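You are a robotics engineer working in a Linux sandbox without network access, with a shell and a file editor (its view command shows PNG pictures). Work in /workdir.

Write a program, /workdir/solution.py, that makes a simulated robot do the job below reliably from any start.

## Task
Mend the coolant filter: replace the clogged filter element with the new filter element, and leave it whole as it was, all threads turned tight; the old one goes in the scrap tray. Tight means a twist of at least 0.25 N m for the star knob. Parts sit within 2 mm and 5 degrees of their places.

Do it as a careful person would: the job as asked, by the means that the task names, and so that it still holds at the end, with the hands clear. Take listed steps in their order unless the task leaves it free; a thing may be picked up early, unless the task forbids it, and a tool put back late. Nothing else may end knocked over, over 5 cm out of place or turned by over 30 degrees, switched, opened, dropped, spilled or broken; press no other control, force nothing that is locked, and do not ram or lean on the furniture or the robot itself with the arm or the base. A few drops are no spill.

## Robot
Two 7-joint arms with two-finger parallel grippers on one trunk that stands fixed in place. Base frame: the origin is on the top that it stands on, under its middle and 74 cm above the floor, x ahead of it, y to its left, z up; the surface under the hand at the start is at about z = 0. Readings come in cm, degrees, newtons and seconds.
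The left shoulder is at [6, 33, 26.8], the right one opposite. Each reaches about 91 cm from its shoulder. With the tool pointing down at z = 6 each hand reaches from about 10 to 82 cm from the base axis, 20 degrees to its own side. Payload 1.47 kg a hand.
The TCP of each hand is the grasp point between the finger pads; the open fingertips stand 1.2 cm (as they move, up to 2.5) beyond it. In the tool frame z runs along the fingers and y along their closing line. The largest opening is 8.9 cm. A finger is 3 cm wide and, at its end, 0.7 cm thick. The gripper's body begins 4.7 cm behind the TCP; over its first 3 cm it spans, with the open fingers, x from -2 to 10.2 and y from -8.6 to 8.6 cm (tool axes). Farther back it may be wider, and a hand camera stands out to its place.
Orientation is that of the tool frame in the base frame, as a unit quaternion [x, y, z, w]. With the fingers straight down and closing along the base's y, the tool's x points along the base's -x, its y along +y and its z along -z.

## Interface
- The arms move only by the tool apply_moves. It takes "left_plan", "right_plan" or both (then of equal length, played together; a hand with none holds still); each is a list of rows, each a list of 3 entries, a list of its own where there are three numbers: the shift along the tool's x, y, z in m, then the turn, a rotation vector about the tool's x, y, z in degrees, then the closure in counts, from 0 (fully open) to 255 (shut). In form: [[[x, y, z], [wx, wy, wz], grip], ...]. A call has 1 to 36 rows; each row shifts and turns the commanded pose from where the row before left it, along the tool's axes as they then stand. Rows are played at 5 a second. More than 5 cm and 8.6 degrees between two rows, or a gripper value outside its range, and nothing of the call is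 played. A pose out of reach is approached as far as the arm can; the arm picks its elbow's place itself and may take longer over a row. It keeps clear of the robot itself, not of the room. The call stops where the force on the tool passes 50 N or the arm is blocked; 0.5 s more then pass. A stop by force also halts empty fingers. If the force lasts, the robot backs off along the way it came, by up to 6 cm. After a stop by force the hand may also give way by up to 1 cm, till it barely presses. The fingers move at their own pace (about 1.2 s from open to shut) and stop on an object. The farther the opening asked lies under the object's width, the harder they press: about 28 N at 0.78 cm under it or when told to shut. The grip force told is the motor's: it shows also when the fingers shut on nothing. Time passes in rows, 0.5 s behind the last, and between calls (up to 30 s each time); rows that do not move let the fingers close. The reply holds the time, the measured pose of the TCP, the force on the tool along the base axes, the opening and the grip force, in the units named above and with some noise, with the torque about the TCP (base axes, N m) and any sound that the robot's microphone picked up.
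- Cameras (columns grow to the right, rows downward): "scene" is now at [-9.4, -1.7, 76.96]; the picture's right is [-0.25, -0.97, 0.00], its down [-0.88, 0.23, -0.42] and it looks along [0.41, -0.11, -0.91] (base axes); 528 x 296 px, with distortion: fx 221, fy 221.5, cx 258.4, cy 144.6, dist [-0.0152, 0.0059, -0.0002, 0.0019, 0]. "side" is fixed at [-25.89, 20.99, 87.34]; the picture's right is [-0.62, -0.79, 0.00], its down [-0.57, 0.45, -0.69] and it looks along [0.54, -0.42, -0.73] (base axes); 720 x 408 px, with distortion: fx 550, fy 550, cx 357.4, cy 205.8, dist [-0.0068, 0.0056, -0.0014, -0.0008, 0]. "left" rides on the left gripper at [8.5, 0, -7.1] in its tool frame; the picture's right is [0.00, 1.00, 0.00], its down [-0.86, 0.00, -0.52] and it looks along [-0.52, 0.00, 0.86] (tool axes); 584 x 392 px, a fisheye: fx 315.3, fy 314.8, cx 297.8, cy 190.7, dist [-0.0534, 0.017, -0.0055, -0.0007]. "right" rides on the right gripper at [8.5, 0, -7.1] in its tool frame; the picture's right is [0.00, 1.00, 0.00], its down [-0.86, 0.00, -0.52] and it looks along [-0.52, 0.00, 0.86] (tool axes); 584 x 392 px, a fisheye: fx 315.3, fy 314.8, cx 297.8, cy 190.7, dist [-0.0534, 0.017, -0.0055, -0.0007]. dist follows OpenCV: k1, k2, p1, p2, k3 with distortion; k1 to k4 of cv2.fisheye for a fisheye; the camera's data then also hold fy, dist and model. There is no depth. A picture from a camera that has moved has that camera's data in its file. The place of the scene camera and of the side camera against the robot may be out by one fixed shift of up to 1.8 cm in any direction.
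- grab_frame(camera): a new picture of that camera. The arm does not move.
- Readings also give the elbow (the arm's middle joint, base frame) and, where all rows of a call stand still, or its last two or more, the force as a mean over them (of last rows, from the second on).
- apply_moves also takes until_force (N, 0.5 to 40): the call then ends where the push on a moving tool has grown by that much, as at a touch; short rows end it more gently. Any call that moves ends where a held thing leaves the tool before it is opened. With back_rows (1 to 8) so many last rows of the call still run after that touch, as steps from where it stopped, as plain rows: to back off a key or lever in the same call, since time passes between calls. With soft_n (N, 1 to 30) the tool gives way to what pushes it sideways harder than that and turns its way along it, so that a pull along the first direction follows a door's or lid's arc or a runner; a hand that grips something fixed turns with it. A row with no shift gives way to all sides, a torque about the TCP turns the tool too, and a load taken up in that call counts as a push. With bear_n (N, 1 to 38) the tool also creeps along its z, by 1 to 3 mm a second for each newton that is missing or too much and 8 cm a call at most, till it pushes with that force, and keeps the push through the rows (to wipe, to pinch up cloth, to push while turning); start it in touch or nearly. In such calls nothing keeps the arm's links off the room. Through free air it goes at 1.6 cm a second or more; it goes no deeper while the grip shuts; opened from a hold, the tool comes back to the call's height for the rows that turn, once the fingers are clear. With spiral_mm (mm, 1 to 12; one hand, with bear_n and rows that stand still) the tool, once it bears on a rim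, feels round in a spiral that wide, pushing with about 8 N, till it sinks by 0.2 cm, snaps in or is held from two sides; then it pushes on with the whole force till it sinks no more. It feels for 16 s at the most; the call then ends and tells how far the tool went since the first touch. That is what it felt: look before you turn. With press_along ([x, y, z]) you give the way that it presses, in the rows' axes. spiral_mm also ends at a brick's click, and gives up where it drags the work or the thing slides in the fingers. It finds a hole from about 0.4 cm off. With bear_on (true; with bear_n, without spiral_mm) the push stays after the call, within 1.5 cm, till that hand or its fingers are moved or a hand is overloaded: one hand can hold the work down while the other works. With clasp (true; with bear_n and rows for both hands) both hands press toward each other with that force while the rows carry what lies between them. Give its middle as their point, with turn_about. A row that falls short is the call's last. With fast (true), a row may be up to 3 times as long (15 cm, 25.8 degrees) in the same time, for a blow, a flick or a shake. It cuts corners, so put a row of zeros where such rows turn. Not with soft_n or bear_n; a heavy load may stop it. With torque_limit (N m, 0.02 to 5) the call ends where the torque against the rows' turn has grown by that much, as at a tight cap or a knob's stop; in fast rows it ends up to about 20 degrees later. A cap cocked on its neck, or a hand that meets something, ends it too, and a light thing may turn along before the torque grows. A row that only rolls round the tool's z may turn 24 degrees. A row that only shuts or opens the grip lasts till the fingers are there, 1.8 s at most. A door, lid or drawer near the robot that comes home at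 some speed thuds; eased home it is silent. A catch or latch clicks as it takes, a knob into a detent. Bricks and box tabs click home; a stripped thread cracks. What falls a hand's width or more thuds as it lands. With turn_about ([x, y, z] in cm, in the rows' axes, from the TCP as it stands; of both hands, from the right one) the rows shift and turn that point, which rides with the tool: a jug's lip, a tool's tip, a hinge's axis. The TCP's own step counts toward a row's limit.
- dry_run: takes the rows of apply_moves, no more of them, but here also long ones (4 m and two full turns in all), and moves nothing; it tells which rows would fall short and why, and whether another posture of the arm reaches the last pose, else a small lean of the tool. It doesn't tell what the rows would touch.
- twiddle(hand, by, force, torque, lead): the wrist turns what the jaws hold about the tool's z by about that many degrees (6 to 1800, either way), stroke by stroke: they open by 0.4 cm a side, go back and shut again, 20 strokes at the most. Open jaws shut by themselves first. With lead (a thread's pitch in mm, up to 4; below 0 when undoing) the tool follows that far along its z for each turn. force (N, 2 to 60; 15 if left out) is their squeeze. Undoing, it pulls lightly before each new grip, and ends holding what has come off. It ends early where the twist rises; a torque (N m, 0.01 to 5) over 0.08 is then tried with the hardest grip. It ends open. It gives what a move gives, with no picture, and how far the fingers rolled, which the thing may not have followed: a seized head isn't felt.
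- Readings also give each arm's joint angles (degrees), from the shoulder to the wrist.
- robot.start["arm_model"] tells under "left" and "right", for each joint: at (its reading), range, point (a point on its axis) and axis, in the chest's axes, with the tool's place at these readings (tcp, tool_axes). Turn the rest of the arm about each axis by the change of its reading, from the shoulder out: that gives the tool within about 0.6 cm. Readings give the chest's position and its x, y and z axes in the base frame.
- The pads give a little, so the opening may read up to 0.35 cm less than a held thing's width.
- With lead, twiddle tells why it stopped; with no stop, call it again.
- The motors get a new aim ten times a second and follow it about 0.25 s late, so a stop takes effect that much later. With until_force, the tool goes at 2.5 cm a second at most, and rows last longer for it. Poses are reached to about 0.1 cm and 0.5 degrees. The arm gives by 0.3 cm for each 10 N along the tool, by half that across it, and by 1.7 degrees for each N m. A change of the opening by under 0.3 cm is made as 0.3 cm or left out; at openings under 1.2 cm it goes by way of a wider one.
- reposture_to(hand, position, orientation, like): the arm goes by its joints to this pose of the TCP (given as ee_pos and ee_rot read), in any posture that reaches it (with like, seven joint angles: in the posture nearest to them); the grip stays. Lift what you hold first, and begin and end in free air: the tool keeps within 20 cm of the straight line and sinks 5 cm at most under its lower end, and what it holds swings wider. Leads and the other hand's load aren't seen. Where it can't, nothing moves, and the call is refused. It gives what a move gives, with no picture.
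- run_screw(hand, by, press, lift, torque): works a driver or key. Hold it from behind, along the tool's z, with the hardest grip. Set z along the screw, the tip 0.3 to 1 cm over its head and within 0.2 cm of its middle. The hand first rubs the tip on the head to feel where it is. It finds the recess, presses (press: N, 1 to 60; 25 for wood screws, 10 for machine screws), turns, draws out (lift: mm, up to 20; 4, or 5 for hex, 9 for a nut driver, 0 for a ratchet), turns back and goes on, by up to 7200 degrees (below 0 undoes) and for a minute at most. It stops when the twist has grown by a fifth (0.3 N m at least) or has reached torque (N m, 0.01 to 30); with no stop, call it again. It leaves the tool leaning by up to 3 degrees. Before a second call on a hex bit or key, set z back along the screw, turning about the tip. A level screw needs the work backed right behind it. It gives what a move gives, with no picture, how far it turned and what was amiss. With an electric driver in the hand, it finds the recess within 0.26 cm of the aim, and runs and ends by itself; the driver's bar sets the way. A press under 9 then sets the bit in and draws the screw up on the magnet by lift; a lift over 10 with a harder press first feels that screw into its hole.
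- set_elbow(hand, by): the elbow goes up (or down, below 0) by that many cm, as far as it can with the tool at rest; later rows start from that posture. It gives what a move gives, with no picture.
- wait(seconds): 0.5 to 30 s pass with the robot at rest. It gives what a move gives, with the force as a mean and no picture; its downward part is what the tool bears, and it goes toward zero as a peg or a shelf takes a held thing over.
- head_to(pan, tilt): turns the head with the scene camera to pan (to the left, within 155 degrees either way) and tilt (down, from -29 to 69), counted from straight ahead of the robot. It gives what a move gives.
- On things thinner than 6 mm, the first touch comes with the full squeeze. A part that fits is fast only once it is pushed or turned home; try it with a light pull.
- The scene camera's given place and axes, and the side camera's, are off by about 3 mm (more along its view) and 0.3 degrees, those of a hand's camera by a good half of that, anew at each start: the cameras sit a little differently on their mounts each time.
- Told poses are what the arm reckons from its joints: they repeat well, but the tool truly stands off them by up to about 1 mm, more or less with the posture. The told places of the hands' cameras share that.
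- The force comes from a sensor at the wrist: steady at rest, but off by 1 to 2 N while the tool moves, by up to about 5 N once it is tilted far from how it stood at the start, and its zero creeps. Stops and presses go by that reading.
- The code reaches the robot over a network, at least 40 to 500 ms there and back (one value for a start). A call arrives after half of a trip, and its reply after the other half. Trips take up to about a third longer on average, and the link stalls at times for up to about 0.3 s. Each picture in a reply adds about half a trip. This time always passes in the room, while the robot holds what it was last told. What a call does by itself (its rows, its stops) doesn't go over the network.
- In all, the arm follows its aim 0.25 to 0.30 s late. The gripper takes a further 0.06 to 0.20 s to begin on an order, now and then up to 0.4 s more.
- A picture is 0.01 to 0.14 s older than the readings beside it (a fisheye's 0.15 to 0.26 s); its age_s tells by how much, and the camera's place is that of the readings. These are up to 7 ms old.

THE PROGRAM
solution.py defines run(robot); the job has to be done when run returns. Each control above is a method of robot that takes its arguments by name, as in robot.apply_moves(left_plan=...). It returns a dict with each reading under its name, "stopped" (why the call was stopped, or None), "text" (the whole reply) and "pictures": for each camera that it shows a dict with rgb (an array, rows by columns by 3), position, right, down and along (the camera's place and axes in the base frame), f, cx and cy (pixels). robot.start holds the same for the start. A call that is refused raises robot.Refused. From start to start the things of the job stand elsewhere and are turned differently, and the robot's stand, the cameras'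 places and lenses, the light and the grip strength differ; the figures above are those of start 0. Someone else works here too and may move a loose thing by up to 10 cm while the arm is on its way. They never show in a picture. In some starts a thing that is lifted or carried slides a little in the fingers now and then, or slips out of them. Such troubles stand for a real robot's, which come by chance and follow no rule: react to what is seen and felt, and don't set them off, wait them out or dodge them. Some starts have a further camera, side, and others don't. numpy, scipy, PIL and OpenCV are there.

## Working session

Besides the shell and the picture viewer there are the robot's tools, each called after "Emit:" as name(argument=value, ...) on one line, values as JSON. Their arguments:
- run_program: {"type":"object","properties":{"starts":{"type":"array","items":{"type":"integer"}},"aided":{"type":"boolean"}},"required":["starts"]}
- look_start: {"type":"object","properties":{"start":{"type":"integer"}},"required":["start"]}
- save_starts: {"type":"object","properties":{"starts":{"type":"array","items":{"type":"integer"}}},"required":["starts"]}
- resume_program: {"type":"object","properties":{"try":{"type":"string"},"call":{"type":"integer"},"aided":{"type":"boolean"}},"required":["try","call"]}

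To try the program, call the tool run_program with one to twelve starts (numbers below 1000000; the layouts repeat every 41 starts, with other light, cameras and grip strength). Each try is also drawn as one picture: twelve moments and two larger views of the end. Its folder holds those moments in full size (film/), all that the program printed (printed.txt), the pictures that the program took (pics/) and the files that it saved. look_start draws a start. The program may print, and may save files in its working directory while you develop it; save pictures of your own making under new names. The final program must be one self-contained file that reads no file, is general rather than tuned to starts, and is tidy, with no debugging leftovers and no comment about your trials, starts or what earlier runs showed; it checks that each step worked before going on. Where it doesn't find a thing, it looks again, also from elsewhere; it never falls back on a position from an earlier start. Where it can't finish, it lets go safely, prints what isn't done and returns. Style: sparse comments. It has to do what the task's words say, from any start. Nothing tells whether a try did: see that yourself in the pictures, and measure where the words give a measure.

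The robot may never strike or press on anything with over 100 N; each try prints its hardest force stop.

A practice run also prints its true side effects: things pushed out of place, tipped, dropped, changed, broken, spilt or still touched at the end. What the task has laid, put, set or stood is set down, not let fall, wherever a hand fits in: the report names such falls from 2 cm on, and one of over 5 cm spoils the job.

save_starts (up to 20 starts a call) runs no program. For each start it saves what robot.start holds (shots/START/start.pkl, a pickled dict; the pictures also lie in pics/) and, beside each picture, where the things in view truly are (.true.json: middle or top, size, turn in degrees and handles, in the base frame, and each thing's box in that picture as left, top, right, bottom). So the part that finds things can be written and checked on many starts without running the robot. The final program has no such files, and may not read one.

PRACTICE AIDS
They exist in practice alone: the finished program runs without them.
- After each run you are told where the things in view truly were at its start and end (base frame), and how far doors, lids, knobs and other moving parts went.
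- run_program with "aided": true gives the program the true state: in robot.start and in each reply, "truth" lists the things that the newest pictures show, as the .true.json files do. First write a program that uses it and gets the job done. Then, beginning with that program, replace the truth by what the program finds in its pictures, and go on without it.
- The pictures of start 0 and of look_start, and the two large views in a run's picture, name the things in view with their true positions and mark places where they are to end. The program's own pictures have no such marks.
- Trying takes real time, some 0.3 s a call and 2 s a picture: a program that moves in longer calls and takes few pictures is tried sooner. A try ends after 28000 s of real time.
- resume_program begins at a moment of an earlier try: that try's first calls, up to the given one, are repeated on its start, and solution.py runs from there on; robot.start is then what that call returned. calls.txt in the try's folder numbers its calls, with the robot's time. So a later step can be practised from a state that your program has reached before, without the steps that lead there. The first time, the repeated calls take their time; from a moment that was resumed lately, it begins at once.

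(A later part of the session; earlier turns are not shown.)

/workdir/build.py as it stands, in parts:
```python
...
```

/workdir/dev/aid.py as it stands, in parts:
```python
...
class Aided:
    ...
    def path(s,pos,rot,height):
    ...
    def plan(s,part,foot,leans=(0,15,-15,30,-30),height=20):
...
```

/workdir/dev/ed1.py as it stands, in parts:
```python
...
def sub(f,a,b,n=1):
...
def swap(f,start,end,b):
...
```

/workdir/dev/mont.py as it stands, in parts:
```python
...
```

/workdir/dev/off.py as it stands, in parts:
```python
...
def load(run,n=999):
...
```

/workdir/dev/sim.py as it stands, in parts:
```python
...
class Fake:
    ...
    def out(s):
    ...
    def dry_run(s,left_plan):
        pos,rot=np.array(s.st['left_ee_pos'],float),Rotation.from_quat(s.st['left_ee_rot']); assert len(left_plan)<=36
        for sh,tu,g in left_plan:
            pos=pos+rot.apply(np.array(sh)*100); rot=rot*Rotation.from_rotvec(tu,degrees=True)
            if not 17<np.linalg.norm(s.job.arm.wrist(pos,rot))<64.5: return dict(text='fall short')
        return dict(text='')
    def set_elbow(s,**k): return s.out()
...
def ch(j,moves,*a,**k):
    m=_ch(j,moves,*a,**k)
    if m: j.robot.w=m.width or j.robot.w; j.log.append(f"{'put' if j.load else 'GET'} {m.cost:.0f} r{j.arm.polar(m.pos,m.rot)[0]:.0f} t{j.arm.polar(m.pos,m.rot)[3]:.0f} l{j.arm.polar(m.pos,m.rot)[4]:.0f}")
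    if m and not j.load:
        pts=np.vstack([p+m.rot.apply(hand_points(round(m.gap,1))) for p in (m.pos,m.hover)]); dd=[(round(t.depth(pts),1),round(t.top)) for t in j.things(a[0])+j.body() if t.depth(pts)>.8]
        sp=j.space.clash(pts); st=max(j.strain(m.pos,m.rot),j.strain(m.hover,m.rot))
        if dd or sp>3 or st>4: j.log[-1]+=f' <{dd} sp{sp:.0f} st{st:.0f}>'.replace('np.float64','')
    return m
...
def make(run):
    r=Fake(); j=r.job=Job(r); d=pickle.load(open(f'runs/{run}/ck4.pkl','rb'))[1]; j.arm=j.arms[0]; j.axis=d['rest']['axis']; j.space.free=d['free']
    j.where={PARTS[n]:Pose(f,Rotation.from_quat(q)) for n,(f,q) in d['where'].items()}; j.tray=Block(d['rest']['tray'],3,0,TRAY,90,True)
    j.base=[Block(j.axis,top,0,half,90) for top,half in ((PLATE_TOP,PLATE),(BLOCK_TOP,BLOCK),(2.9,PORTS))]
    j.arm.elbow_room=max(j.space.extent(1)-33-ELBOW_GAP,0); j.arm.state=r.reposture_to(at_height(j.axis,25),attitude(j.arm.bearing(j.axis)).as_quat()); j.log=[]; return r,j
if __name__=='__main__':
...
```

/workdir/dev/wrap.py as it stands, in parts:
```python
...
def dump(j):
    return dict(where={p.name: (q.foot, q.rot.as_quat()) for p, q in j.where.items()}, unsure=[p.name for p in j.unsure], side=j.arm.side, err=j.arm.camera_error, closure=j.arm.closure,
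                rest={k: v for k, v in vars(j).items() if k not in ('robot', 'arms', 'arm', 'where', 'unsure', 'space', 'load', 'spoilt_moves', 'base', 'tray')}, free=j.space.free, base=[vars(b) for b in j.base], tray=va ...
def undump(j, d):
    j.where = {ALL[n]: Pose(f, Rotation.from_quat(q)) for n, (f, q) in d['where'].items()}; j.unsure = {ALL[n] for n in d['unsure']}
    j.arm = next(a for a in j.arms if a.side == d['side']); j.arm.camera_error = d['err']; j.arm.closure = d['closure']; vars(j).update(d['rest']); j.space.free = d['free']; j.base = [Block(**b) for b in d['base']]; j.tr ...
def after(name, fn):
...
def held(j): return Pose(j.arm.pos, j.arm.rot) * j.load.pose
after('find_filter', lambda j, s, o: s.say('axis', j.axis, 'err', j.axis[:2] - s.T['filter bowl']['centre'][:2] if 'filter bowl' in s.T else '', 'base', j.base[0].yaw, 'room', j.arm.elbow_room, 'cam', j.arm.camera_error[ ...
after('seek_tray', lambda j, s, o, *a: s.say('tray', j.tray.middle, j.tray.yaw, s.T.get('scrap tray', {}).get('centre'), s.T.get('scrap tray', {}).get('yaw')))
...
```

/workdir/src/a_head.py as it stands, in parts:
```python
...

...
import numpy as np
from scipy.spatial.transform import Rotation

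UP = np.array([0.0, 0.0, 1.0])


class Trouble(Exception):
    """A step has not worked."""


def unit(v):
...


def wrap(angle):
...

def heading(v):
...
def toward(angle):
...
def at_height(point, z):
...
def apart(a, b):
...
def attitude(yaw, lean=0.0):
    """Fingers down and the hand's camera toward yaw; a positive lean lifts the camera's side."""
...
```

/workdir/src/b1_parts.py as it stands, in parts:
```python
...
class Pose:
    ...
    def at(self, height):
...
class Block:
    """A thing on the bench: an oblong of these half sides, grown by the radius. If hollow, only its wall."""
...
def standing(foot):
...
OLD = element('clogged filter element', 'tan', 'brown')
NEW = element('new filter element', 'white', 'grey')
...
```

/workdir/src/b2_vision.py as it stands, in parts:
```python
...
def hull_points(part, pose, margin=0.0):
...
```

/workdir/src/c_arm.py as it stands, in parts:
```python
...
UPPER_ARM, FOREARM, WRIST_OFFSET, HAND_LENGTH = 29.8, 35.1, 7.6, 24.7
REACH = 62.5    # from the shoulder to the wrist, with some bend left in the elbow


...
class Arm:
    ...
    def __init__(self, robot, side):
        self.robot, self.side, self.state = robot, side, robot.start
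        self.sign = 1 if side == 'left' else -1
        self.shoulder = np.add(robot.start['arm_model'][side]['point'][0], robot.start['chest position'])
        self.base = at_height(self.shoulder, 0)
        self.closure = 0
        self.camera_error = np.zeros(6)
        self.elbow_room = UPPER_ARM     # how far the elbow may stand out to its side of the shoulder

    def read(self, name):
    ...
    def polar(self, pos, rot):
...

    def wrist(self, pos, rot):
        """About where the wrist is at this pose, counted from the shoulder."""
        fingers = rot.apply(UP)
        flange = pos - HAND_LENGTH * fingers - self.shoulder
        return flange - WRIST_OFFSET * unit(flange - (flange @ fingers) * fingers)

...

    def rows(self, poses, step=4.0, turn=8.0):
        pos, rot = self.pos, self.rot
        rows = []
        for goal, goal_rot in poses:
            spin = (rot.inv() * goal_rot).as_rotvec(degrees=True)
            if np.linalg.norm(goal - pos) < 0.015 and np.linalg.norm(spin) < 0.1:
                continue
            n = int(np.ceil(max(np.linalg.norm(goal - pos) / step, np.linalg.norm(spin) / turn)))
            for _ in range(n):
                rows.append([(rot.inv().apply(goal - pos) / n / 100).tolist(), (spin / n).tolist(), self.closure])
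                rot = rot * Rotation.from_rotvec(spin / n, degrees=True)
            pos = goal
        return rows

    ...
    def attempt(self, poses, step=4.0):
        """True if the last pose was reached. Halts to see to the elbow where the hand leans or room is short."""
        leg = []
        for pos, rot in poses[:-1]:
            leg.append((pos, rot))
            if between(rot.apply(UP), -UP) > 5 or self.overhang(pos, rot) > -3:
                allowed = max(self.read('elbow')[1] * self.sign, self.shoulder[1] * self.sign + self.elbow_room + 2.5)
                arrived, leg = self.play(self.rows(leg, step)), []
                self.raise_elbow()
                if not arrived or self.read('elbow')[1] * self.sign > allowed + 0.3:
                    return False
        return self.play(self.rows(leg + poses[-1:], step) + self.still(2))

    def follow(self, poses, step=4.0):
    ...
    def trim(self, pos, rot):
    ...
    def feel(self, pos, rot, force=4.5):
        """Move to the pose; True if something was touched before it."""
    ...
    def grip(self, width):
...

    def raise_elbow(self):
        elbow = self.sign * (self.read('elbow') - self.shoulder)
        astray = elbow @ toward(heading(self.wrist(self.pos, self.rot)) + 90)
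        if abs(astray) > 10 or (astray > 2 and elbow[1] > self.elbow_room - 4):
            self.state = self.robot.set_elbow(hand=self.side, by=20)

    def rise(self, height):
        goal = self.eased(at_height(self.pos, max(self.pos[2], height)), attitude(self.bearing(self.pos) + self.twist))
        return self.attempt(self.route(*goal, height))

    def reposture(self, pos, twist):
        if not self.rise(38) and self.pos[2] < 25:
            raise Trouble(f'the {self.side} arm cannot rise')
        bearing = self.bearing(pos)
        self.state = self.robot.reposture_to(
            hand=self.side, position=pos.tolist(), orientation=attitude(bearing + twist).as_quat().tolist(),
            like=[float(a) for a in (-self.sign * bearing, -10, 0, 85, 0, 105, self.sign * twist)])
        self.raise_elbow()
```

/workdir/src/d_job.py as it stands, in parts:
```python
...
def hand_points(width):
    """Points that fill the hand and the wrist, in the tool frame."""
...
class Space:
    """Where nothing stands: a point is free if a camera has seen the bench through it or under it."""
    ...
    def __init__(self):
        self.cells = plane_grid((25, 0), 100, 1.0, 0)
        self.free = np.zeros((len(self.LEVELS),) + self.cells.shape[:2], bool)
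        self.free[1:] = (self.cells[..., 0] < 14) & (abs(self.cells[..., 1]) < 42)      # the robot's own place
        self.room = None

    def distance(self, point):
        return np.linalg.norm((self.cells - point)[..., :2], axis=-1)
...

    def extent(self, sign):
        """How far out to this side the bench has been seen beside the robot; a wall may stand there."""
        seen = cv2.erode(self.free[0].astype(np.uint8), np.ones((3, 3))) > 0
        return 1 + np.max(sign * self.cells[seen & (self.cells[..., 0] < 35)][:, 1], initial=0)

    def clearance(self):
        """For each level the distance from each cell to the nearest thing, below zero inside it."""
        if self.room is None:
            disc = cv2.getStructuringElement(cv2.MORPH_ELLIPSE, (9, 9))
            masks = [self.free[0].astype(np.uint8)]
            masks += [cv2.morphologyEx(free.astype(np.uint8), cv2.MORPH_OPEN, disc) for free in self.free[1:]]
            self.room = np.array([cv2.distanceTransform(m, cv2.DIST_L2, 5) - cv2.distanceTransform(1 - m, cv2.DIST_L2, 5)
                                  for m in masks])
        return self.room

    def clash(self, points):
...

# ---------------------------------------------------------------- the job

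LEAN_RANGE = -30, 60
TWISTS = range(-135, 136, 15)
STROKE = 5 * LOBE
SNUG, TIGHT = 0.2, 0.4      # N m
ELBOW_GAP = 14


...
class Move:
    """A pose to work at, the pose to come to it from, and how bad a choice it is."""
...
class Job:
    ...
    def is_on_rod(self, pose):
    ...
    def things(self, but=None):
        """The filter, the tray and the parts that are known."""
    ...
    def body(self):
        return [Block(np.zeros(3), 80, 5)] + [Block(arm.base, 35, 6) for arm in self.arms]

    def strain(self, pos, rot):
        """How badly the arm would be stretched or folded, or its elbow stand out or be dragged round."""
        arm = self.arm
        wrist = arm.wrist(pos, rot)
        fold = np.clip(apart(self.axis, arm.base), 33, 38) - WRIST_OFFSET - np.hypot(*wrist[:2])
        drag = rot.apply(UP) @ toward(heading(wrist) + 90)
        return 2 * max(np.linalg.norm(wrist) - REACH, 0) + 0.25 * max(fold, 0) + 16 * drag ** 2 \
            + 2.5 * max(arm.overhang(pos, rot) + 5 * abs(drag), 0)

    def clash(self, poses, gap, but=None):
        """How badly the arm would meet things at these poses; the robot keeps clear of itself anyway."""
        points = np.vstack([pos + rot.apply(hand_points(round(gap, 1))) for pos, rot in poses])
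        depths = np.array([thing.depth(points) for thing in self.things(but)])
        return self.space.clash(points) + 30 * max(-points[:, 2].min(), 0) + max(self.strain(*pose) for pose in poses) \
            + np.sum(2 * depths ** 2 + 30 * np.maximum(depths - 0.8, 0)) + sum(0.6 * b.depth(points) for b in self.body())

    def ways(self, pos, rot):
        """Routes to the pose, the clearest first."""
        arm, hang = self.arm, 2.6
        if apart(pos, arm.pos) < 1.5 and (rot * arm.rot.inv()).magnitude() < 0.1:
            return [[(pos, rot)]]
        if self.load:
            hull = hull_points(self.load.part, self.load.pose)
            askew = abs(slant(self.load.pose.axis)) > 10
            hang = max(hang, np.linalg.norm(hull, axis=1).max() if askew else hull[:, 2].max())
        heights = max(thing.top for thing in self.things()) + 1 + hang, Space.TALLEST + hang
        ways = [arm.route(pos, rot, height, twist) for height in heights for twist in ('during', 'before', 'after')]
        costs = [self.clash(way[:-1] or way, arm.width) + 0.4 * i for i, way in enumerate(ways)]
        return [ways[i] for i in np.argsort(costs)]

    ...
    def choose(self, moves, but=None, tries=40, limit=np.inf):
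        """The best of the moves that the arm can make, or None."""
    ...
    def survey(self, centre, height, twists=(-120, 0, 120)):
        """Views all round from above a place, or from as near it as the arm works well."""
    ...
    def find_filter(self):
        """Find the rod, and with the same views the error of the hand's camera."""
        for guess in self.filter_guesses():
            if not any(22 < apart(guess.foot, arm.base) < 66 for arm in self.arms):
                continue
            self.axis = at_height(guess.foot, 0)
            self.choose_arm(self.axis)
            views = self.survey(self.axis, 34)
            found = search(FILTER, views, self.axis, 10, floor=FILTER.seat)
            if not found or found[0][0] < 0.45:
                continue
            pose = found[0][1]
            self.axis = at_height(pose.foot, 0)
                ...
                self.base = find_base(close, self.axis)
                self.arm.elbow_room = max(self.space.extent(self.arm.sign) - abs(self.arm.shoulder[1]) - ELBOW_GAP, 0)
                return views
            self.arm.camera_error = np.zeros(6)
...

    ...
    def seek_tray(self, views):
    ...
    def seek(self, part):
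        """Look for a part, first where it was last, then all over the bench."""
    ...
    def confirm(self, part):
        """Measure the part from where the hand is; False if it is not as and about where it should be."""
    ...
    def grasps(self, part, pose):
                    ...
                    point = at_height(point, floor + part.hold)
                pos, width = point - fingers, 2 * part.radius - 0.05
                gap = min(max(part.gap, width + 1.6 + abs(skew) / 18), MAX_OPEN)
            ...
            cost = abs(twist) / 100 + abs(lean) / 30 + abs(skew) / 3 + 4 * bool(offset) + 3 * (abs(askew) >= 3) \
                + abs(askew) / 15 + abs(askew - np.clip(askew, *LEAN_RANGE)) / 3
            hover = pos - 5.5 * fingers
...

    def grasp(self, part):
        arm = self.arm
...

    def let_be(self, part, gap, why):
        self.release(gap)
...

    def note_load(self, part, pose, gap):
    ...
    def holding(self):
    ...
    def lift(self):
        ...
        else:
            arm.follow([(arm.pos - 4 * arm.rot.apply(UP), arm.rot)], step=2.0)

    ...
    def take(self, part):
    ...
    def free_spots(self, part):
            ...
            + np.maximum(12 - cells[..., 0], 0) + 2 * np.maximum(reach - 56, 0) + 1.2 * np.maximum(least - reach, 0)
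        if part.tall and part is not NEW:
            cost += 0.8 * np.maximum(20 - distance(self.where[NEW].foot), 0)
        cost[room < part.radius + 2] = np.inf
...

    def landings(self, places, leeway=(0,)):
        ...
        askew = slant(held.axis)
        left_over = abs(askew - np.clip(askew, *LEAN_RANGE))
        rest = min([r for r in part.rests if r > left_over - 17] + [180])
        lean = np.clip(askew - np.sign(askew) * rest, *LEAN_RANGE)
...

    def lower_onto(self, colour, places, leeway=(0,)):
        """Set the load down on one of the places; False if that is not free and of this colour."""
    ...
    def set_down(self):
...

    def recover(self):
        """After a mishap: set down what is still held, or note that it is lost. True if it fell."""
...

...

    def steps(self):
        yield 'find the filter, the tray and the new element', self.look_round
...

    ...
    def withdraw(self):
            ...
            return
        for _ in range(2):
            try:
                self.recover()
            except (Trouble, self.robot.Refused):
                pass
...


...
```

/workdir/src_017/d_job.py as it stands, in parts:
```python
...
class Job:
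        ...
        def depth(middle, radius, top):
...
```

```bash
cd /workdir && cp -r src src_023 && cat dev/ed1.py && cat > dev/e24.py <<'E'
exec(open('dev/ed1.py').read())
sub('a_head.py','from scipy.spatial.transform import Rotation','from scipy.spatial import ConvexHull\nfrom scipy.spatial.transform import Rotation')
# ---- arm
sub('c_arm.py',"REACH = 62.5    # from the shoulder to the wrist, with some bend left in the elbow\n",
"FOLDED, REACH = 22, 62.5    # from the shoulder to the wrist, with some play left in the elbow\nELBOW_GAP = 14              # from the elbow's middle to a wall\n")
sub('c_arm.py',"        self.elbow_room = UPPER_ARM     # how far the elbow may stand out to its side of the shoulder\n",
"        self.beyond = lambda points: -np.inf        # how far points lie beyond the room that it has\n")
swap('c_arm.py',"    def wrist(self, pos, rot):","    def rows(self",'''    def links(self, pos, rot):
        """About where the raised elbow and the wrist are at this pose, counted from the shoulder."""
        fingers = rot.apply(UP)
        flange = pos - HAND_LENGTH * fingers - self.shoulder
        wrist = flange - WRIST_OFFSET * unit(flange - (flange @ fingers) * fingers)
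        span = np.linalg.norm(wrist)
        bend = np.arccos(np.clip((UPPER_ARM ** 2 + span ** 2 - FOREARM ** 2) / (2 * UPPER_ARM * span), -1, 1))
        rise = np.arcsin(wrist[2] / span) + bend
        return UPPER_ARM * (np.cos(rise) * toward(heading(wrist)) + np.sin(rise) * UP), wrist

    def overhang(self, pos=None, rot=None):
        """How much nearer than it should the elbow is to a wall, at this pose or else as it stands."""
        elbow = np.array(self.read('elbow')) if pos is None else self.shoulder + self.links(pos, rot)[0]
        return self.beyond(elbow) + ELBOW_GAP

    def strain(self, pos, rot):
        """How badly the arm would be stretched or folded, its wrist straightened or its elbow stand out."""
        elbow, wrist = self.links(pos, rot)
        span, across, fingers = np.linalg.norm(wrist), toward(heading(wrist) + 90), rot.apply(UP)
        sideways = abs(fingers @ across)
        bent = fingers @ Rotation.from_rotvec(102.5 * across, degrees=True).apply(unit(wrist - elbow))
        return 2 * max(span - REACH, 0) + 3 * max(FOLDED - span, 0) + 60 * max(0.3 - bent - 0.35 * sideways, 0) \\
            + 4 * sideways ** 2 + 2.5 * max(self.overhang(pos, rot) + 5 * sideways, 0)

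    def forearm_points(self, pos, rot):
        elbow, wrist = self.links(pos, rot)
        round_ = 5 * np.vstack([np.eye(3), -np.eye(3)])
        return np.vstack([self.shoulder + wrist + share * (elbow - wrist) + round_ for share in (0, 0.15, 0.3, 0.45)])

    def eased(self, pos, rot):
        """The pose drawn in or pushed out as far as the arm's reach and the elbow's room need."""
        wrist = self.links(pos, rot)[1]
        outward = toward(heading(wrist))
        spare = np.sqrt(max(REACH ** 2 - wrist[2] ** 2, 0)) - np.hypot(*wrist[:2])
        shifts = (s for s in np.arange(0, min(spare, 30)) if self.overhang(pos + s * outward, rot) <= 0)
        return pos + next(shifts, min(spare, 0)) * outward, rot

    def aloft(self, pos, height):
        """A point above this one, off the mast and the other arm."""
        for middle, gap in ((np.zeros(3), 15), (self.base * [1, -1, 1], 22)):
            pos = pos + max(gap - apart(pos, middle), 0) * toward(heading(pos - middle))
        return at_height(pos, max(pos[2], height))

    def route(self, pos, rot, height, twist='during'):
        """Poses that go up, swing round the shoulder with the fingers down, and come down again.

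        The wrist turns before, during or after the swing.
        """
        first, last = self.polar(self.pos, self.rot), self.polar(pos, rot)
        up = np.r_[self.polar(self.aloft(self.pos, height), rot)[:3], first[3], 0]
        over = np.r_[self.polar(self.aloft(pos, height), rot)[:3], last[3], 0]
        twisting = np.arange(5) == 3
        corner = {'before': np.where(twisting, over, up), 'during': up, 'after': np.where(twisting, up, over)}[twist]
        poses = []
        for start, end in zip((first, up, corner, over), (up, corner, over, last)):
            steps = int(np.ceil(np.max(abs(end - start) / [10, 12, 10, 30, 12]) - 0.03))
            for radius, bearing, z, turn, lean in np.linspace(start, end, steps + 1)[1:]:
                poses.append(self.eased(self.base + radius * toward(bearing) + z * UP, attitude(bearing + turn, lean)))
        return poses[:-1] + [(pos, rot)]

''')
sub('c_arm.py',"""                allowed = max(self.read('elbow')[1] * self.sign, self.shoulder[1] * self.sign + self.elbow_room + 2.5)
""","""                allowed = max(self.overhang(), 2.5) + 0.3
""")
sub('c_arm.py',"self.read('elbow')[1] * self.sign > allowed + 0.3:","self.overhang() > allowed:")
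swap('c_arm.py',"    def raise_elbow(self):","        bearing = self.bearing(pos)\n        self.state = self.robot.reposture_to",'''    def raise_elbow(self):
        outward = toward(heading(self.links(self.pos, self.rot)[1]) + 90 * self.sign)
        astray = (self.read('elbow') - self.shoulder) @ outward
        if abs(astray) > 10 or (astray > 2 and self.overhang() > -4):
            self.state = self.robot.set_elbow(hand=self.side, by=20)

    def is_contorted(self):
        joints = self.read('joint angles')
        return max(abs(joints[2]), abs(joints[4])) > 100 or joints[5] < 0

    def rise(self, height):
        pos = self.aloft(self.pos, height)
        return self.attempt(self.route(*self.eased(pos, attitude(self.bearing(pos) + self.twist)), height)) \\
            or self.attempt([(self.aloft(self.pos, height), self.rot)])

    def reposture(self, pos, twist):
        if not self.rise(38) and self.pos[2] < 22:
            raise Trouble(f'the {self.side} arm cannot rise')
''')
# ---- space
sub('d_job.py',"""        self.room = None

    def distance(self, point):""","""        self.room = self.edges = None

    def distance(self, point):""")
sub('d_job.py',"""> 0.7)
        self.room = None
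""","""> 0.7)
        self.room = self.edges = None
""")
swap('d_job.py',"    def extent(self, sign):","    def clearance(self):",'''    def beyond(self, points):
        """How far the points reach beyond the bench, as far as it has been seen; a wall may stand there."""
        if self.edges is None:
            disc = cv2.getStructuringElement(cv2.MORPH_ELLIPSE, (5, 5))
            seen = self.cells[cv2.morphologyEx(self.free[0].astype(np.uint8), cv2.MORPH_OPEN, disc) > 0]
            self.edges = ConvexHull(np.vstack([seen[:, :2], list(product((-35, 6), (-47, 47)))])).equations
        return np.max(points[..., :2] @ self.edges[:, :2].T + self.edges[:, 2]) - 0.5

''')
sub('d_job.py',"ELBOW_GAP = 14\n","")
swap('d_job.py',"    def strain(self, pos, rot):","    def ways(self",'''    def clash(self, poses, gap, but=None):
        """How badly the arm would meet things at these poses; the robot keeps clear of itself anyway."""
        arm = self.arm
        hand = np.vstack([pos + rot.apply(hand_points(round(gap, 1))) for pos, rot in poses])
        points = np.vstack([hand] + [arm.forearm_points(*pose) for pose in poses])
        depths = np.array([thing.depth(points) for thing in self.things(but)])
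        own = np.array([block.depth(hand) for block in self.body()])
        inmost = min(np.hypot(*arm.links(*pose)[1][:2]) for pose in poses) + WRIST_OFFSET
        return self.space.clash(hand) + 30 * max(-points[:, 2].min(), 0) + 40 * max(arm.beyond(points) + 0.5, 0) ** 2 \\
            + np.sum(2 * depths ** 2 + 30 * np.maximum(depths - 0.8, 0)) + np.sum(0.6 * own + 0.4 * own ** 2) \\
            + max(arm.strain(*pose) for pose in poses) + 0.25 * max(np.clip(apart(self.axis, arm.base), 33, 38) - inmost, 0)

''')
sub('d_job.py',"                self.arm.elbow_room = max(self.space.extent(self.arm.sign) - abs(self.arm.shoulder[1]) - ELBOW_GAP, 0)\n",
"                self.arm.beyond = self.space.beyond\n")
# ---- grasping
sub('d_job.py','''# ---------------------------------------------------------------- the job

LEAN_RANGE = -30, 60
''','''def rest_after(part, askew):
    """The tilt at which a part comes to rest if it is set down from this slant in the fingers."""
    left_over = abs(askew - np.clip(askew, *LEAN_RANGE))
    return min([rest for rest in part.rests if rest > left_over - 17] + [180])


# ---------------------------------------------------------------- the job

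LEAN_RANGE = -30, 60
''')
sub('d_job.py',"pos, width = point - fingers, 2 * part.radius - 0.05","pos, width = point - fingers, max(2 * part.radius - 0.05, part.width)")
sub('d_job.py',"+ abs(askew) / 15 + abs(askew - np.clip(askew, *LEAN_RANGE)) / 3","+ abs(askew) / 15 + abs(askew - np.clip(askew, *LEAN_RANGE)) / 7 + rest_after(part, askew) / 5")
swap('d_job.py',"    def grasp(self, part):","    def let_be(self",'''    def approach(self, part):
        """Bring the open hand over the part; the move that takes it, and how far the part lies off its plan."""
        arm, planned = self.arm, None
        for _ in range(4):
            if part in self.unsure or part not in self.where:
                self.seek(part)
            found_again = planned is not None and np.linalg.norm(planned.foot - self.where[part].foot) < 0.5
            planned = self.where[part]
            move = self.choose(list(self.grasps(part, planned)), part, limit=150)
            if move is None:
                self.unsure.add(part)
                raise Trouble(f'the {part.name} is out of reach')
            self.spoilt_moves.append(move)      # until it has worked
            arm.grip(move.gap)
            arm.follow(move.way)
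            if self.confirm(part) or found_again:
                shift = self.where[part].at(part.height / 2) - planned.at(part.height / 2)
                if np.linalg.norm(shift) < 0.8:
                    return move, shift
                self.spoilt_moves.pop()
        raise Trouble(f'the {part.name} is not where it seemed to be')

    def grasp(self, part):
        arm = self.arm
        move, shift = self.approach(part)
        pose, pos, fingers = self.where[part], move.pos + shift, move.rot.apply(UP)
        if self.is_on_rod(pose):
            arm.raise_elbow()
        arm.follow([(move.hover + shift, move.rot)])
        if arm.feel(pos, move.rot, 5.5):
            if np.linalg.norm(arm.pos - pos) > 0.4:
                self.let_be(part, move.gap, 'the fingers met something')
            pos = pos + ((arm.pos - pos) @ fingers - 0.25) * fingers
        arm.trim(pos, move.rot)
        arm.grip(0)
        if abs(arm.width - move.width) > (0.35 if pose.level else 0.55):
            self.let_be(part, move.gap, 'the fingers did not close on it')
        self.note_load(part, pose, move.gap)
        self.spoilt_moves.pop()

''')
sub('d_job.py',"            arm.follow([(arm.pos - 4 * arm.rot.apply(UP), arm.rot)], step=2.0)","            arm.attempt([(arm.pos - 4 * arm.rot.apply(UP), arm.rot)], step=2.0)")
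sub('d_job.py',"""        if part.tall and part is not NEW:
            cost +=""","""        cost += sum(0.7 * np.maximum(15 - block.distance(cells), 0) for block in self.body())
        if part.tall and part is not NEW:
            cost +=""")
swap('d_job.py',"        left_over = abs(askew - np.clip(askew, *LEAN_RANGE))\n        rest = min([r","    def lower_onto",'''        rest = rest_after(part, askew)
        lean = np.clip(askew - np.sign(askew) * rest, *LEAN_RANGE)
        for (cost, place), twist, extra in product(places, TWISTS, leeway):
            rot = attitude(self.arm.bearing(place) + twist, lean + extra)
            lowest = min(rot.apply(hull_points(part, held))[:, 2].min(),
                         rot.apply(hand_points(round(self.arm.width, 1)))[:, 2].min())
            pos = place - at_height(rot.apply(held.at(part.height / 2)), lowest)
            if rest and part is not OLD:        # it has to be taken again, from its top
                yaw = heading(rot.apply(held.axis))
                cost += self.clash([(place + 3.5 * UP, attitude(yaw, -32))], part.gap) \\
                    + max(abs(wrap(yaw - self.arm.bearing(place))) - 140, 0)
            yield Move(cost + abs(twist) / 100 + abs(extra) / 3, pos, rot, pos + 7 * UP, self.load.width + 2)

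''')
swap('d_job.py',"    def recover(self):","    def steps(self):",'''    def recover(self, stuck=False):
        """After a mishap: note what is lost, free the arm, and set down what is still held."""
        if self.holding():
            self.lift()
        elif self.load:
            self.where[self.load.part] = standing(at_height(self.arm.pos, 0))
            self.unsure.add(self.load.part)
            self.load = None
        if stuck or self.arm.is_contorted():
            self.arm.reposture(at_height(self.axis, 36), 0)
        if self.load:
            self.set_down()

    def step(self, part, put, done):
        mishaps = 0
        for _ in range(14):
            try:
                self.recover(stuck=mishaps > 1)
                if part in self.unsure or part not in self.where:
                    self.seek(part)
                    if done == self.is_scrapped:
                        self.seek_tray(self.survey(self.tray.middle, 30))
                if done(part):
                    return
                self.take(part)
                put()
                mishaps = 0
            except (Trouble, self.robot.Refused) as trouble:
                print(f'Trying again: {trouble}')
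                mishaps += 1
        raise Trouble(f'the {part.name} could not be brought to its place')

''')
sub('d_job.py',"""        for _ in range(2):
            try:
                self.recover()
""","""        for stuck in (False, True) * bool(self.load):
            try:
                self.recover(stuck and self.holding())
""")
E
python3 dev/e24.py && sed -i "s/, room=j.arm.elbow_room)/)/; s/j.arm.elbow_room = d\['room'\]/j.arm.beyond = j.space.beyond/; s/'room', j.arm.elbow_room/'wall', round(-j.arm.beyond(j.arm.shoulder), 1)/" dev/wrap.py && sed -i "s/j.arm.elbow_room=max(j.space.extent(1)-33-ELBOW_GAP,0)/j.arm.beyond=j.space.beyond/; s/s.job.arm.wrist(pos,rot)/s.job.arm.links(pos,rot)[1]/; s/j.strain(/j.arm.strain(/g" dev/sim.py && cat dev/off.py | head -20 && python3 build.py cap=2400 && python3 dev/sim.py 1 | cut -c1-260
```

```text
import re
def sub(f,a,b,n=1):
    p=f'src/{f}.py'; s=open(p).read(); assert s.count(a)>=1,(f,a[:60]); assert n==0 or s.count(a)==n,(f,a[:60],s.count(a)); open(p,'w').write(s.replace(a,b))
def swap(f,start,end,b):
    p=f'src/{f}.py'; s=open(p).read(); i=s.index(start); j=s.index(end,i+1) if end else len(s); open(p,'w').write(s[:i]+b+s[j:])Traceback (most recent call last):
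  File "/workdir/dev/e24.py", line 2, in <module>
    sub('a_head.py','from scipy.spatial.transform import Rotation','from scipy.spatial import ConvexHull\nfrom scipy.spatial.transform import Rotation')
    ~~~^^^^^^^^^^^^^^^^^^^^^^^^^^^^^^^^^^^^^^^^^^^^^^^^^^^^^^^^^^^^^^^^^^^^^^^^^^^^^^^^^^^^^^^^^^^^^^^^^^^^^^^^^^^^^^^^^^^^^^^^^^^^^^^^^^^^^^^^^^^^^^^^^
  File "<string>", line 3, in sub
FileNotFoundError: [Errno 2] No such file or directory: 'src/a_head.py.py'
```

```bash
cd /workdir && sed -i "s/'\(a_head\|c_arm\|d_job\)\.py'/'\1'/" dev/e24.py && python3 dev/e24.py && sed -i "s/, room=j.arm.elbow_room)/)/; s/j.arm.elbow_room = d\['room'\]/j.arm.beyond = j.space.beyond/; s/'room', j.arm.elbow_room/'wall', round(-j.arm.beyond(j.arm.shoulder), 1)/" dev/wrap.py && sed -i "s/j.arm.elbow_room=max(j.space.extent(1)-33-ELBOW_GAP,0)/j.arm.beyond=j.space.beyond/; s/s.job.arm.wrist(pos,rot)/s.job.arm.links(pos,rot)[1]/; s/j.strain(/j.arm.strain(/g" dev/sim.py && cat dev/off.py | head -20 | cut -c1-200 && python3 build.py cap=2400 && python3 dev/sim.py 1 | cut -c1-230
```

```text
import json,glob,time,sys
for f in ('a_head','b1_parts','b2_vision','c_arm','d_job'): exec(open(f'/workdir/src/{f}.py').read())
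from mont import mont
np.set_printoptions(precision=2,suppress=True,linewidth=170)
PARTS={p.name:p for p in (KNOB,COLLAR,BOWL,RETAINER,OLD,NEW)}
class FA:
    def __init__(s,st,err,side='left'): s.pos=np.array(st[side+'_ee_pos']); s.rot=Rotation.from_quat(st[side+'_ee_rot']); s.width=st[side+'_gripper_width']; s.camera_error=err
def pic(f):
    p=json.load(open(f[:-4]+'.json')); p['rgb']=cv2.imread(f)[...,::-1].copy(); return p
def load(run,n=999):
    P=[p for p in json.load(open(run+'/pics.json')) if p['cam']=='left']; F=sorted(glob.glob(run+'/pics/*_left.png'),key=lambda f:int(f.split('/')[-1].split('_')[0]))[1:]
    for p,f in zip(P,F): p['f']=f; p['T']={t['name']:t for t in p['truth'] or []}
    return P[:min(n,len(F))]
def view(p,err=np.zeros(6)): return View(pic(p['f']),FA(p['state'],err))
def draw(v,part,pose,half=None,n=330,mask=True):
    c=pose.at(part.height/2); half=half or np.hypot(part.radius,part.height/2)*1.35
    px=v.project(c[None])[0]; h=int(half/np.linalg.norm(c-v.eye)*v.focal[0])+1; k=n/(2*h)
    M=np.array([[k,0,n/2-k*px[0]],[0,k,n/2-k*px[1]]]); im=cv2.warpAffine((255*(v.rgb/255)**.6).astype(np.uint8)[...,::-1],M,(n,n),flags=cv2.INTER_CUBIC)
    if mask:
        m=cv2.warpAffine(v.clear,M,(n,n))<.5; im[cv2.morphologyEx(m.astype(np.uint8),cv2.MORPH_GRADIENT,np.ones((2,2)))>0]=(255,0,255)
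9 knob 90 [5. 6.] | GET 125 r47 t52 l0 <[((0.9), 3), ((3.0), 9)] sp1 st0> ; put 15 r48 t120 l41 ; GET 7 r48 t-60 l30 ; put 10 r45 t15 l-19 ; GET 0 r43 t0 l0 | over -5 calls 38 7s
9 coll 0 [-5.  3.] | GET 24 r44 t-120 l-15 <[((1.1), 3)] sp1 st0> ; put 6 r42 t15 l-15 ; GET 0 r42 t0 l-0 | over -4 calls 20 4s
9 bowl 180 [7. 1.] | GET 49 r52 t15 l-15 ; put 16 r46 t63 l60 ; GET 10 r48 t59 l-32 ; put 15 r47 t61 l58 ; GET 0 r48 t0 l0 | over -1 calls 49 6s
9 reta 128 [-5.  4.] | GET 102 r42 t-10 l-20 <[((1.2), 0), ((0.9), 3), ((1.0), 3), ((1.5), 10)] sp2 st0> ; put 12 r47 t31 l-20 ; GET 21 r48 t30 l-32 ; put 15 r49 t121 l60 ; GET 3 r48 t-61 l26 | over -2 calls 51 5s
9 elem 90 [ 8. -2.] | GET 22 r57 t1 l-20 ; put 9 r50 t-136 l60 ; GET 0 r50 t0 l0 | over -7 calls 26 2s
9 knob 90 [ 12. -18.] | GET 27 r71 t38 l0 ; put 15 r49 t121 l41 ; GET 7 r48 t-60 l30 ; put 10 r45 t15 l-19 ; GET 0 r43 t0 l0 | over -5 calls 38 4s
9 coll 0 [-6. -4.] | GET 10 r51 t-90 l-15 ; put 6 r42 t15 l-15 ; GET 0 r42 t0 l-0 | over -3 calls 21 4s
9 bowl 180 [10.  7.] | GET 47 r50 t-74 l-30 ; put 16 r46 t63 l60 ; GET 10 r48 t59 l-32 ; put 15 r47 t61 l58 ; GET 0 r48 t0 l-0 | over -1 calls 52 5s
9 reta 26 [-17. -13.] | GET 3 r57 t94 l-26 | over -8 calls 8 1s
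9 elem 90 [15.  2.] | GET 43 r56 t-103 l-20 ; put 8 r54 t60 l-20 ; GET 10 r53 t-120 l-32 ; put 9 r53 t61 l58 ; GET 0 r54 t-0 l0 | over -7 calls 43 5s
36 knob 49 [-6.  1.] | GET 57 r33 t-126 l15 <[((1.5), 10), ((1.2), 12), ((0.9), 80)] sp1 st0> ; put 5 r50 t0 l-30 ; GET 0 r49 t0 l0 | over -5 calls 22 3s
36 coll 0 [6. 1.] | GET 61 r38 t15 l-15 <[((2.1), 3)] sp0 st0> ; put 5 r49 t0 l-15 ; GET 0 r49 t0 l0 | over -6 calls 20 3s
36 bowl 90 [-4.  6.] | GET 76 r28 t115 l-20 <[((1.6), 3), ((1.2), 3)] sp2 st12> ; put 10 r50 t121 l60 ; GET 1 r50 t-90 l0 | over 0 calls 31 2s
36 reta 26 [-7.  0.] | GET 20 r34 t-111 l0 <[((3.5), 80)] sp0 st0> ; put 6 r49 t-61 l25 ; GET 0 r49 t0 l0 | over -6 calls 21 3s
36 elem 90 [6. 4.] | GET 113 r35 t151 l-20 <[((2.5), 3), ((1.0), 3), ((0.8), 10)] sp1 st20> ; put 8 r49 t106 l60 ; GET 0 r49 t0 l0 | over -6 calls 26 2s
36 knob 90 [ -0. -11.] | GET 25 r47 t-157 l0 ; put 9 r49 t-91 l41 ; GET 7 r49 t-91 l-20 ; put 7 r50 t-136 l29 ; GET 0 r49 t0 l0 | over -6 calls 38 7s
36 coll 0 [-10.  21.] | GET 10 r14 t-138 l45 ; put 7 r50 t-136 l45 ; GET 0 r49 t0 l0 | over 0 calls 36 4s
36 bowl 90 [ -3. -27.] | GET 24 r61 t-133 l-32 <[((5.2), 35)] sp0 st1> ; put 10 r50 t121 l58 ; GET 1 r50 t-90 l-0 | over -7 calls 29 2s
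36 reta 128 [-8.  4.] | GET 40 r30 t92 l60 <[((5.3), 80)] sp3 st2> ; put 10 r49 t-89 l-30 ; GET 2 r49 t-91 l26 | over -1 calls 34 3s
36 elem 90 [-13.  -9.] | GET 23 r43 t-90 l-32 <[((5.0), 80)] sp0 st1> ; put 8 r49 t106 l58 ; GET 0 r49 t0 l0 | over -6 calls 28 3s
28 knob 49 [ 8. -2.] | GET 8 r48 t54 l-0 ; put 8 r53 t136 l49 ; GET 0 r52 t0 l0 | over -7 calls 24 5s
28 coll 0 [-6. -3.] | GET 7 r43 t61 l0 ; put 6 r52 t0 l0 ; GET 0 r52 t0 l0 | over -7 calls 16 5s
28 bowl 90 [7. 4.] | GET 58 r41 t149 l-20 <[((1.2), 3), ((1.0), 3)] sp2 st11> ; put 8 r53 t121 l60 ; GET 0 r52 t0 l0 | over -5 calls 25 3s
28 reta 180 [-7.  2.] | GET 77 r38 t-135 l-0 <[((0.8), 6)] sp1 st0> ; put 10 r48 t105 l-0 ; GET 55 r48 t-60 l-30 ; put 11 r51 t-46 l22 ; GET 27 r52 t-45 l-32 <[((0.9), 3)] sp3 st0> ; put 21 r48 t62 l60 ; GET 2 r49 t59 l-26 | over 
28 elem 90 [-6.  5.] | GET 81 r35 t-18 l-0 <[((0.9), 3), ((1.6), 4)] sp2 st0> ; put 9 r52 t-91 l-0 ; GET 13 r52 t-90 l-20 <[((0.8), 12)] sp0 st0> ; put 10 r49 t136 l60 ; GET 1 r48 t-90 l-0 | over 0 calls 41 5s
28 knob 180 [21. 11.] | GET 58 r48 t-60 l60 <[] sp10 st3> ; put 16 r49 t59 l-30 ; GET 10 r48 t-120 l-32 ; put 12 r53 t121 l58 ; GET 0 r52 t0 l0 | over -3 calls 51 8s
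28 coll 0 [ -7. -23.] | GET 1 r62 t-30 l-0 | over -7 calls 6 3s
28 bowl 180 [-12.  22.] | GET 46 r18 t-108 l60 ; put 12 r56 t58 l-30 ; GET 10 r55 t-120 l-32 ; put 8 r53 t121 l58 ; GET 0 r52 t0 l0 | over 0 calls 58 7s
28 reta 180 [-7.  3.] | GET 86 r38 t-135 l0 <[((1.1), 6)] sp1 st0> ; put 10 r48 t105 l-0 ; GET 55 r48 t-60 l-30 ; put 11 r51 t-46 l22 ; GET 27 r52 t-45 l-32 <[((0.9), 3)] sp3 st0> ; put 21 r48 t62 l60 ; GET 2 r49 t59 l-26 | over -
28 elem 90 [-13. -13.] | GET 15 r52 t-66 l-20 <[((2.5), 35)] sp0 st0> ; put 10 r49 t136 l60 ; GET 1 r48 t-90 l-0 | over -7 calls 29 2s
```

```bash
cd /workdir && cat > dev/e25.py <<'E'
exec(open('dev/ed1.py').read())
sub('d_job',"np.sum(0.6 * own + 0.4 * own ** 2)","np.sum(0.6 * own + 10 * np.maximum(own - 1.3, 0))")
sub('d_job',"Block(np.zeros(3), 80, 5)","Block(np.zeros(3), 80, 4)")
E
python3 dev/e25.py; cat > dev/hull.py <<'E'
import sys; sys.path.insert(0,'dev')
exec(open('dev/off.py').read())
import pickle
ims=[]
for f in sorted(glob.glob('runs/023_*/ck1.pkl')):
    d=pickle.load(open(f,'rb'))[1]; s=Space(); s.free=d['free']; b=s.beyond(np.array([6,33,0.]))
    dist=(s.cells[...,:2]@s.edges[:,:2].T+s.edges[:,2]).max(-1)-.5
    im=np.zeros(dist.shape+(3,),np.uint8); im[dist<0]=(90,40,40); im[s.free[0]]=(60,200,60); im[abs(dist+14)<.5]=(0,200,255)
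    for c in ((6,33),(6,-33),(0,0),d['rest']['axis']): im[s.distance(np.array([c[0],c[1],0]))<3]=(0,0,255)
    im=cv2.resize(im[::-1,::-1],None,fx=1.5,fy=1.5,interpolation=0); cv2.putText(im,f.split('/')[1][9:]+f' {b:.1f}',(3,15),0,.5,(255,255,255)); ims.append(im)
cv2.imwrite('v/hull.png',np.vstack([np.hstack(ims[i:i+4]) for i in (0,4,8)]))
E
python3 dev/hull.py
```

```text
(no output)
```

View /workdir/v/hull.png

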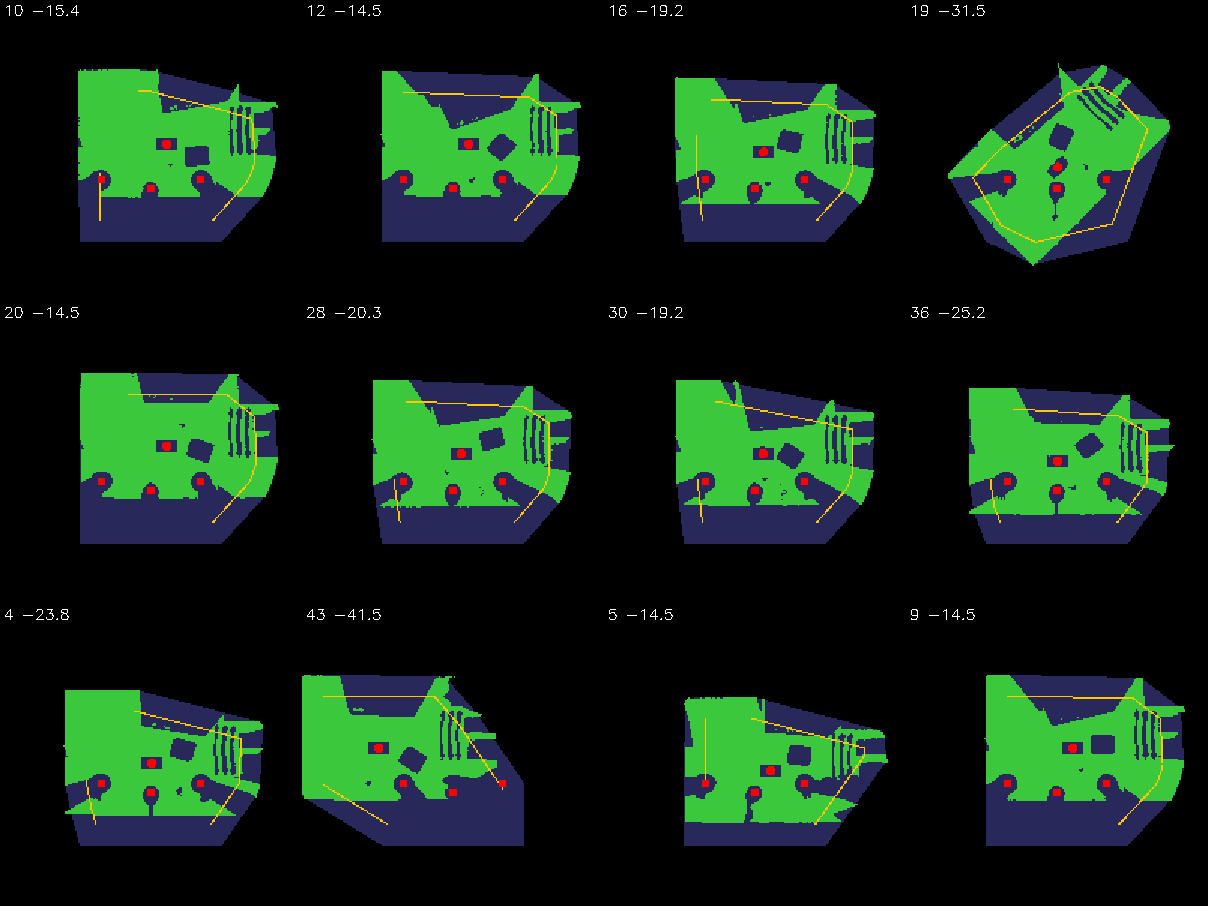

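```bash
cd /workdir && cat dev/inj.py | head -40; cat build.py; python3 build.py cap=2700 with=inj drops=1 seed=5 && python3 dev/sim.py 2 | cut -c1-150 | tail -4
```

```text
import random
_play = Arm.play
def play(self, rows, **options):
    s = self.robot; j = s.job
    if not hasattr(s.start, 'x') and 'plan' not in vars(s):
        s.rng = random.Random(int(s.start['pictures']['scene']['rgb'].sum()) + CONF.get('seed', 0)); s.plan = set(s.rng.sample(CONF.get('among', list(range(1, 11))), CONF.get('drops', 3))); s.say('drops planned', s.plan)
    who = [f.name for f in traceback.extract_stack()[-6:]]
    if j.load and self.width > 0.6 and s.cur in s.plan and len(rows) > 8 and not options and ('travel' in who or 'lower_onto' in who):
        s.plan.discard(s.cur); k = s.rng.randint(4, len(rows) - 2); wide = counts(min(self.width + 1.5, MAX_OPEN))
        _play(self, rows[:k - 2] + [[r[0], r[1], wide] for r in rows[k - 2:k]] + [[[0, 0, 0], [0, 0, 0], wide]] * 2)
        _play(self, self.still(1)); self.state = s.wait(seconds=2); s.say('DROP', j.load.part.name, 'at', self.pos)
        return False
    return _play(self, rows, **options)
Arm.play = play
import sys,pickle,zlib,base64
src=''.join(open(f'src/{f}.py').read() for f in ('a_head','b1_parts','b2_vision','c_arm','d_job'))
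if sys.argv[1:]!=['final']:
    conf={}; extra=''
    for a in sys.argv[1:]:
        k,v=a.split('=')
        if k=='resume':
            run,i=v.split(':'); n,d=pickle.load(open(f'runs/{run}/ck{i}.pkl','rb')); conf.update(step=int(i),n0=n,state=base64.b64encode(zlib.compress(pickle.dumps(d))).decode()); print('resume at call',n)
        elif k=='with': extra+=open(f'dev/{v}.py').read()
        else: conf[k]=eval(v)
    src+=f'\nCONF = {conf!r}\n'+open('dev/wrap.py').read()+extra
open('solution.py','w').write(src); compile(src,'solution.py','exec')
28 coll 0 [-22.  -7.] | GET 0 r46 t0 l-0 | over -7 calls 6 2s
28 bowl 180 [ 22. -13.] | GET 53 r65 t-120 l-30 <[] sp6 st1> ; put 13 r53 t63 l60 ; GET 11 r55 t60 l-20 ; put 8 r53 t121 l60 ; GET 0 r52 t0 l0 | over 
28 reta 128 [-6.  1.] | GET 93 r38 t-143 l15 <[((1.6), 10)] sp1 st0> ; put 10 r48 t103 l14 ; GET 29 r48 t-57 l-32 ; put 21 r48 t62 l60 ; GET 2 r49 t59
28 elem 90 [-13. -21.] | GET 76 r60 t11 l-20 <[((6.5), 35)] sp1 st1> ; put 10 r49 t136 l60 ; GET 1 r48 t-90 l-0 | over -7 calls 27 3s
```

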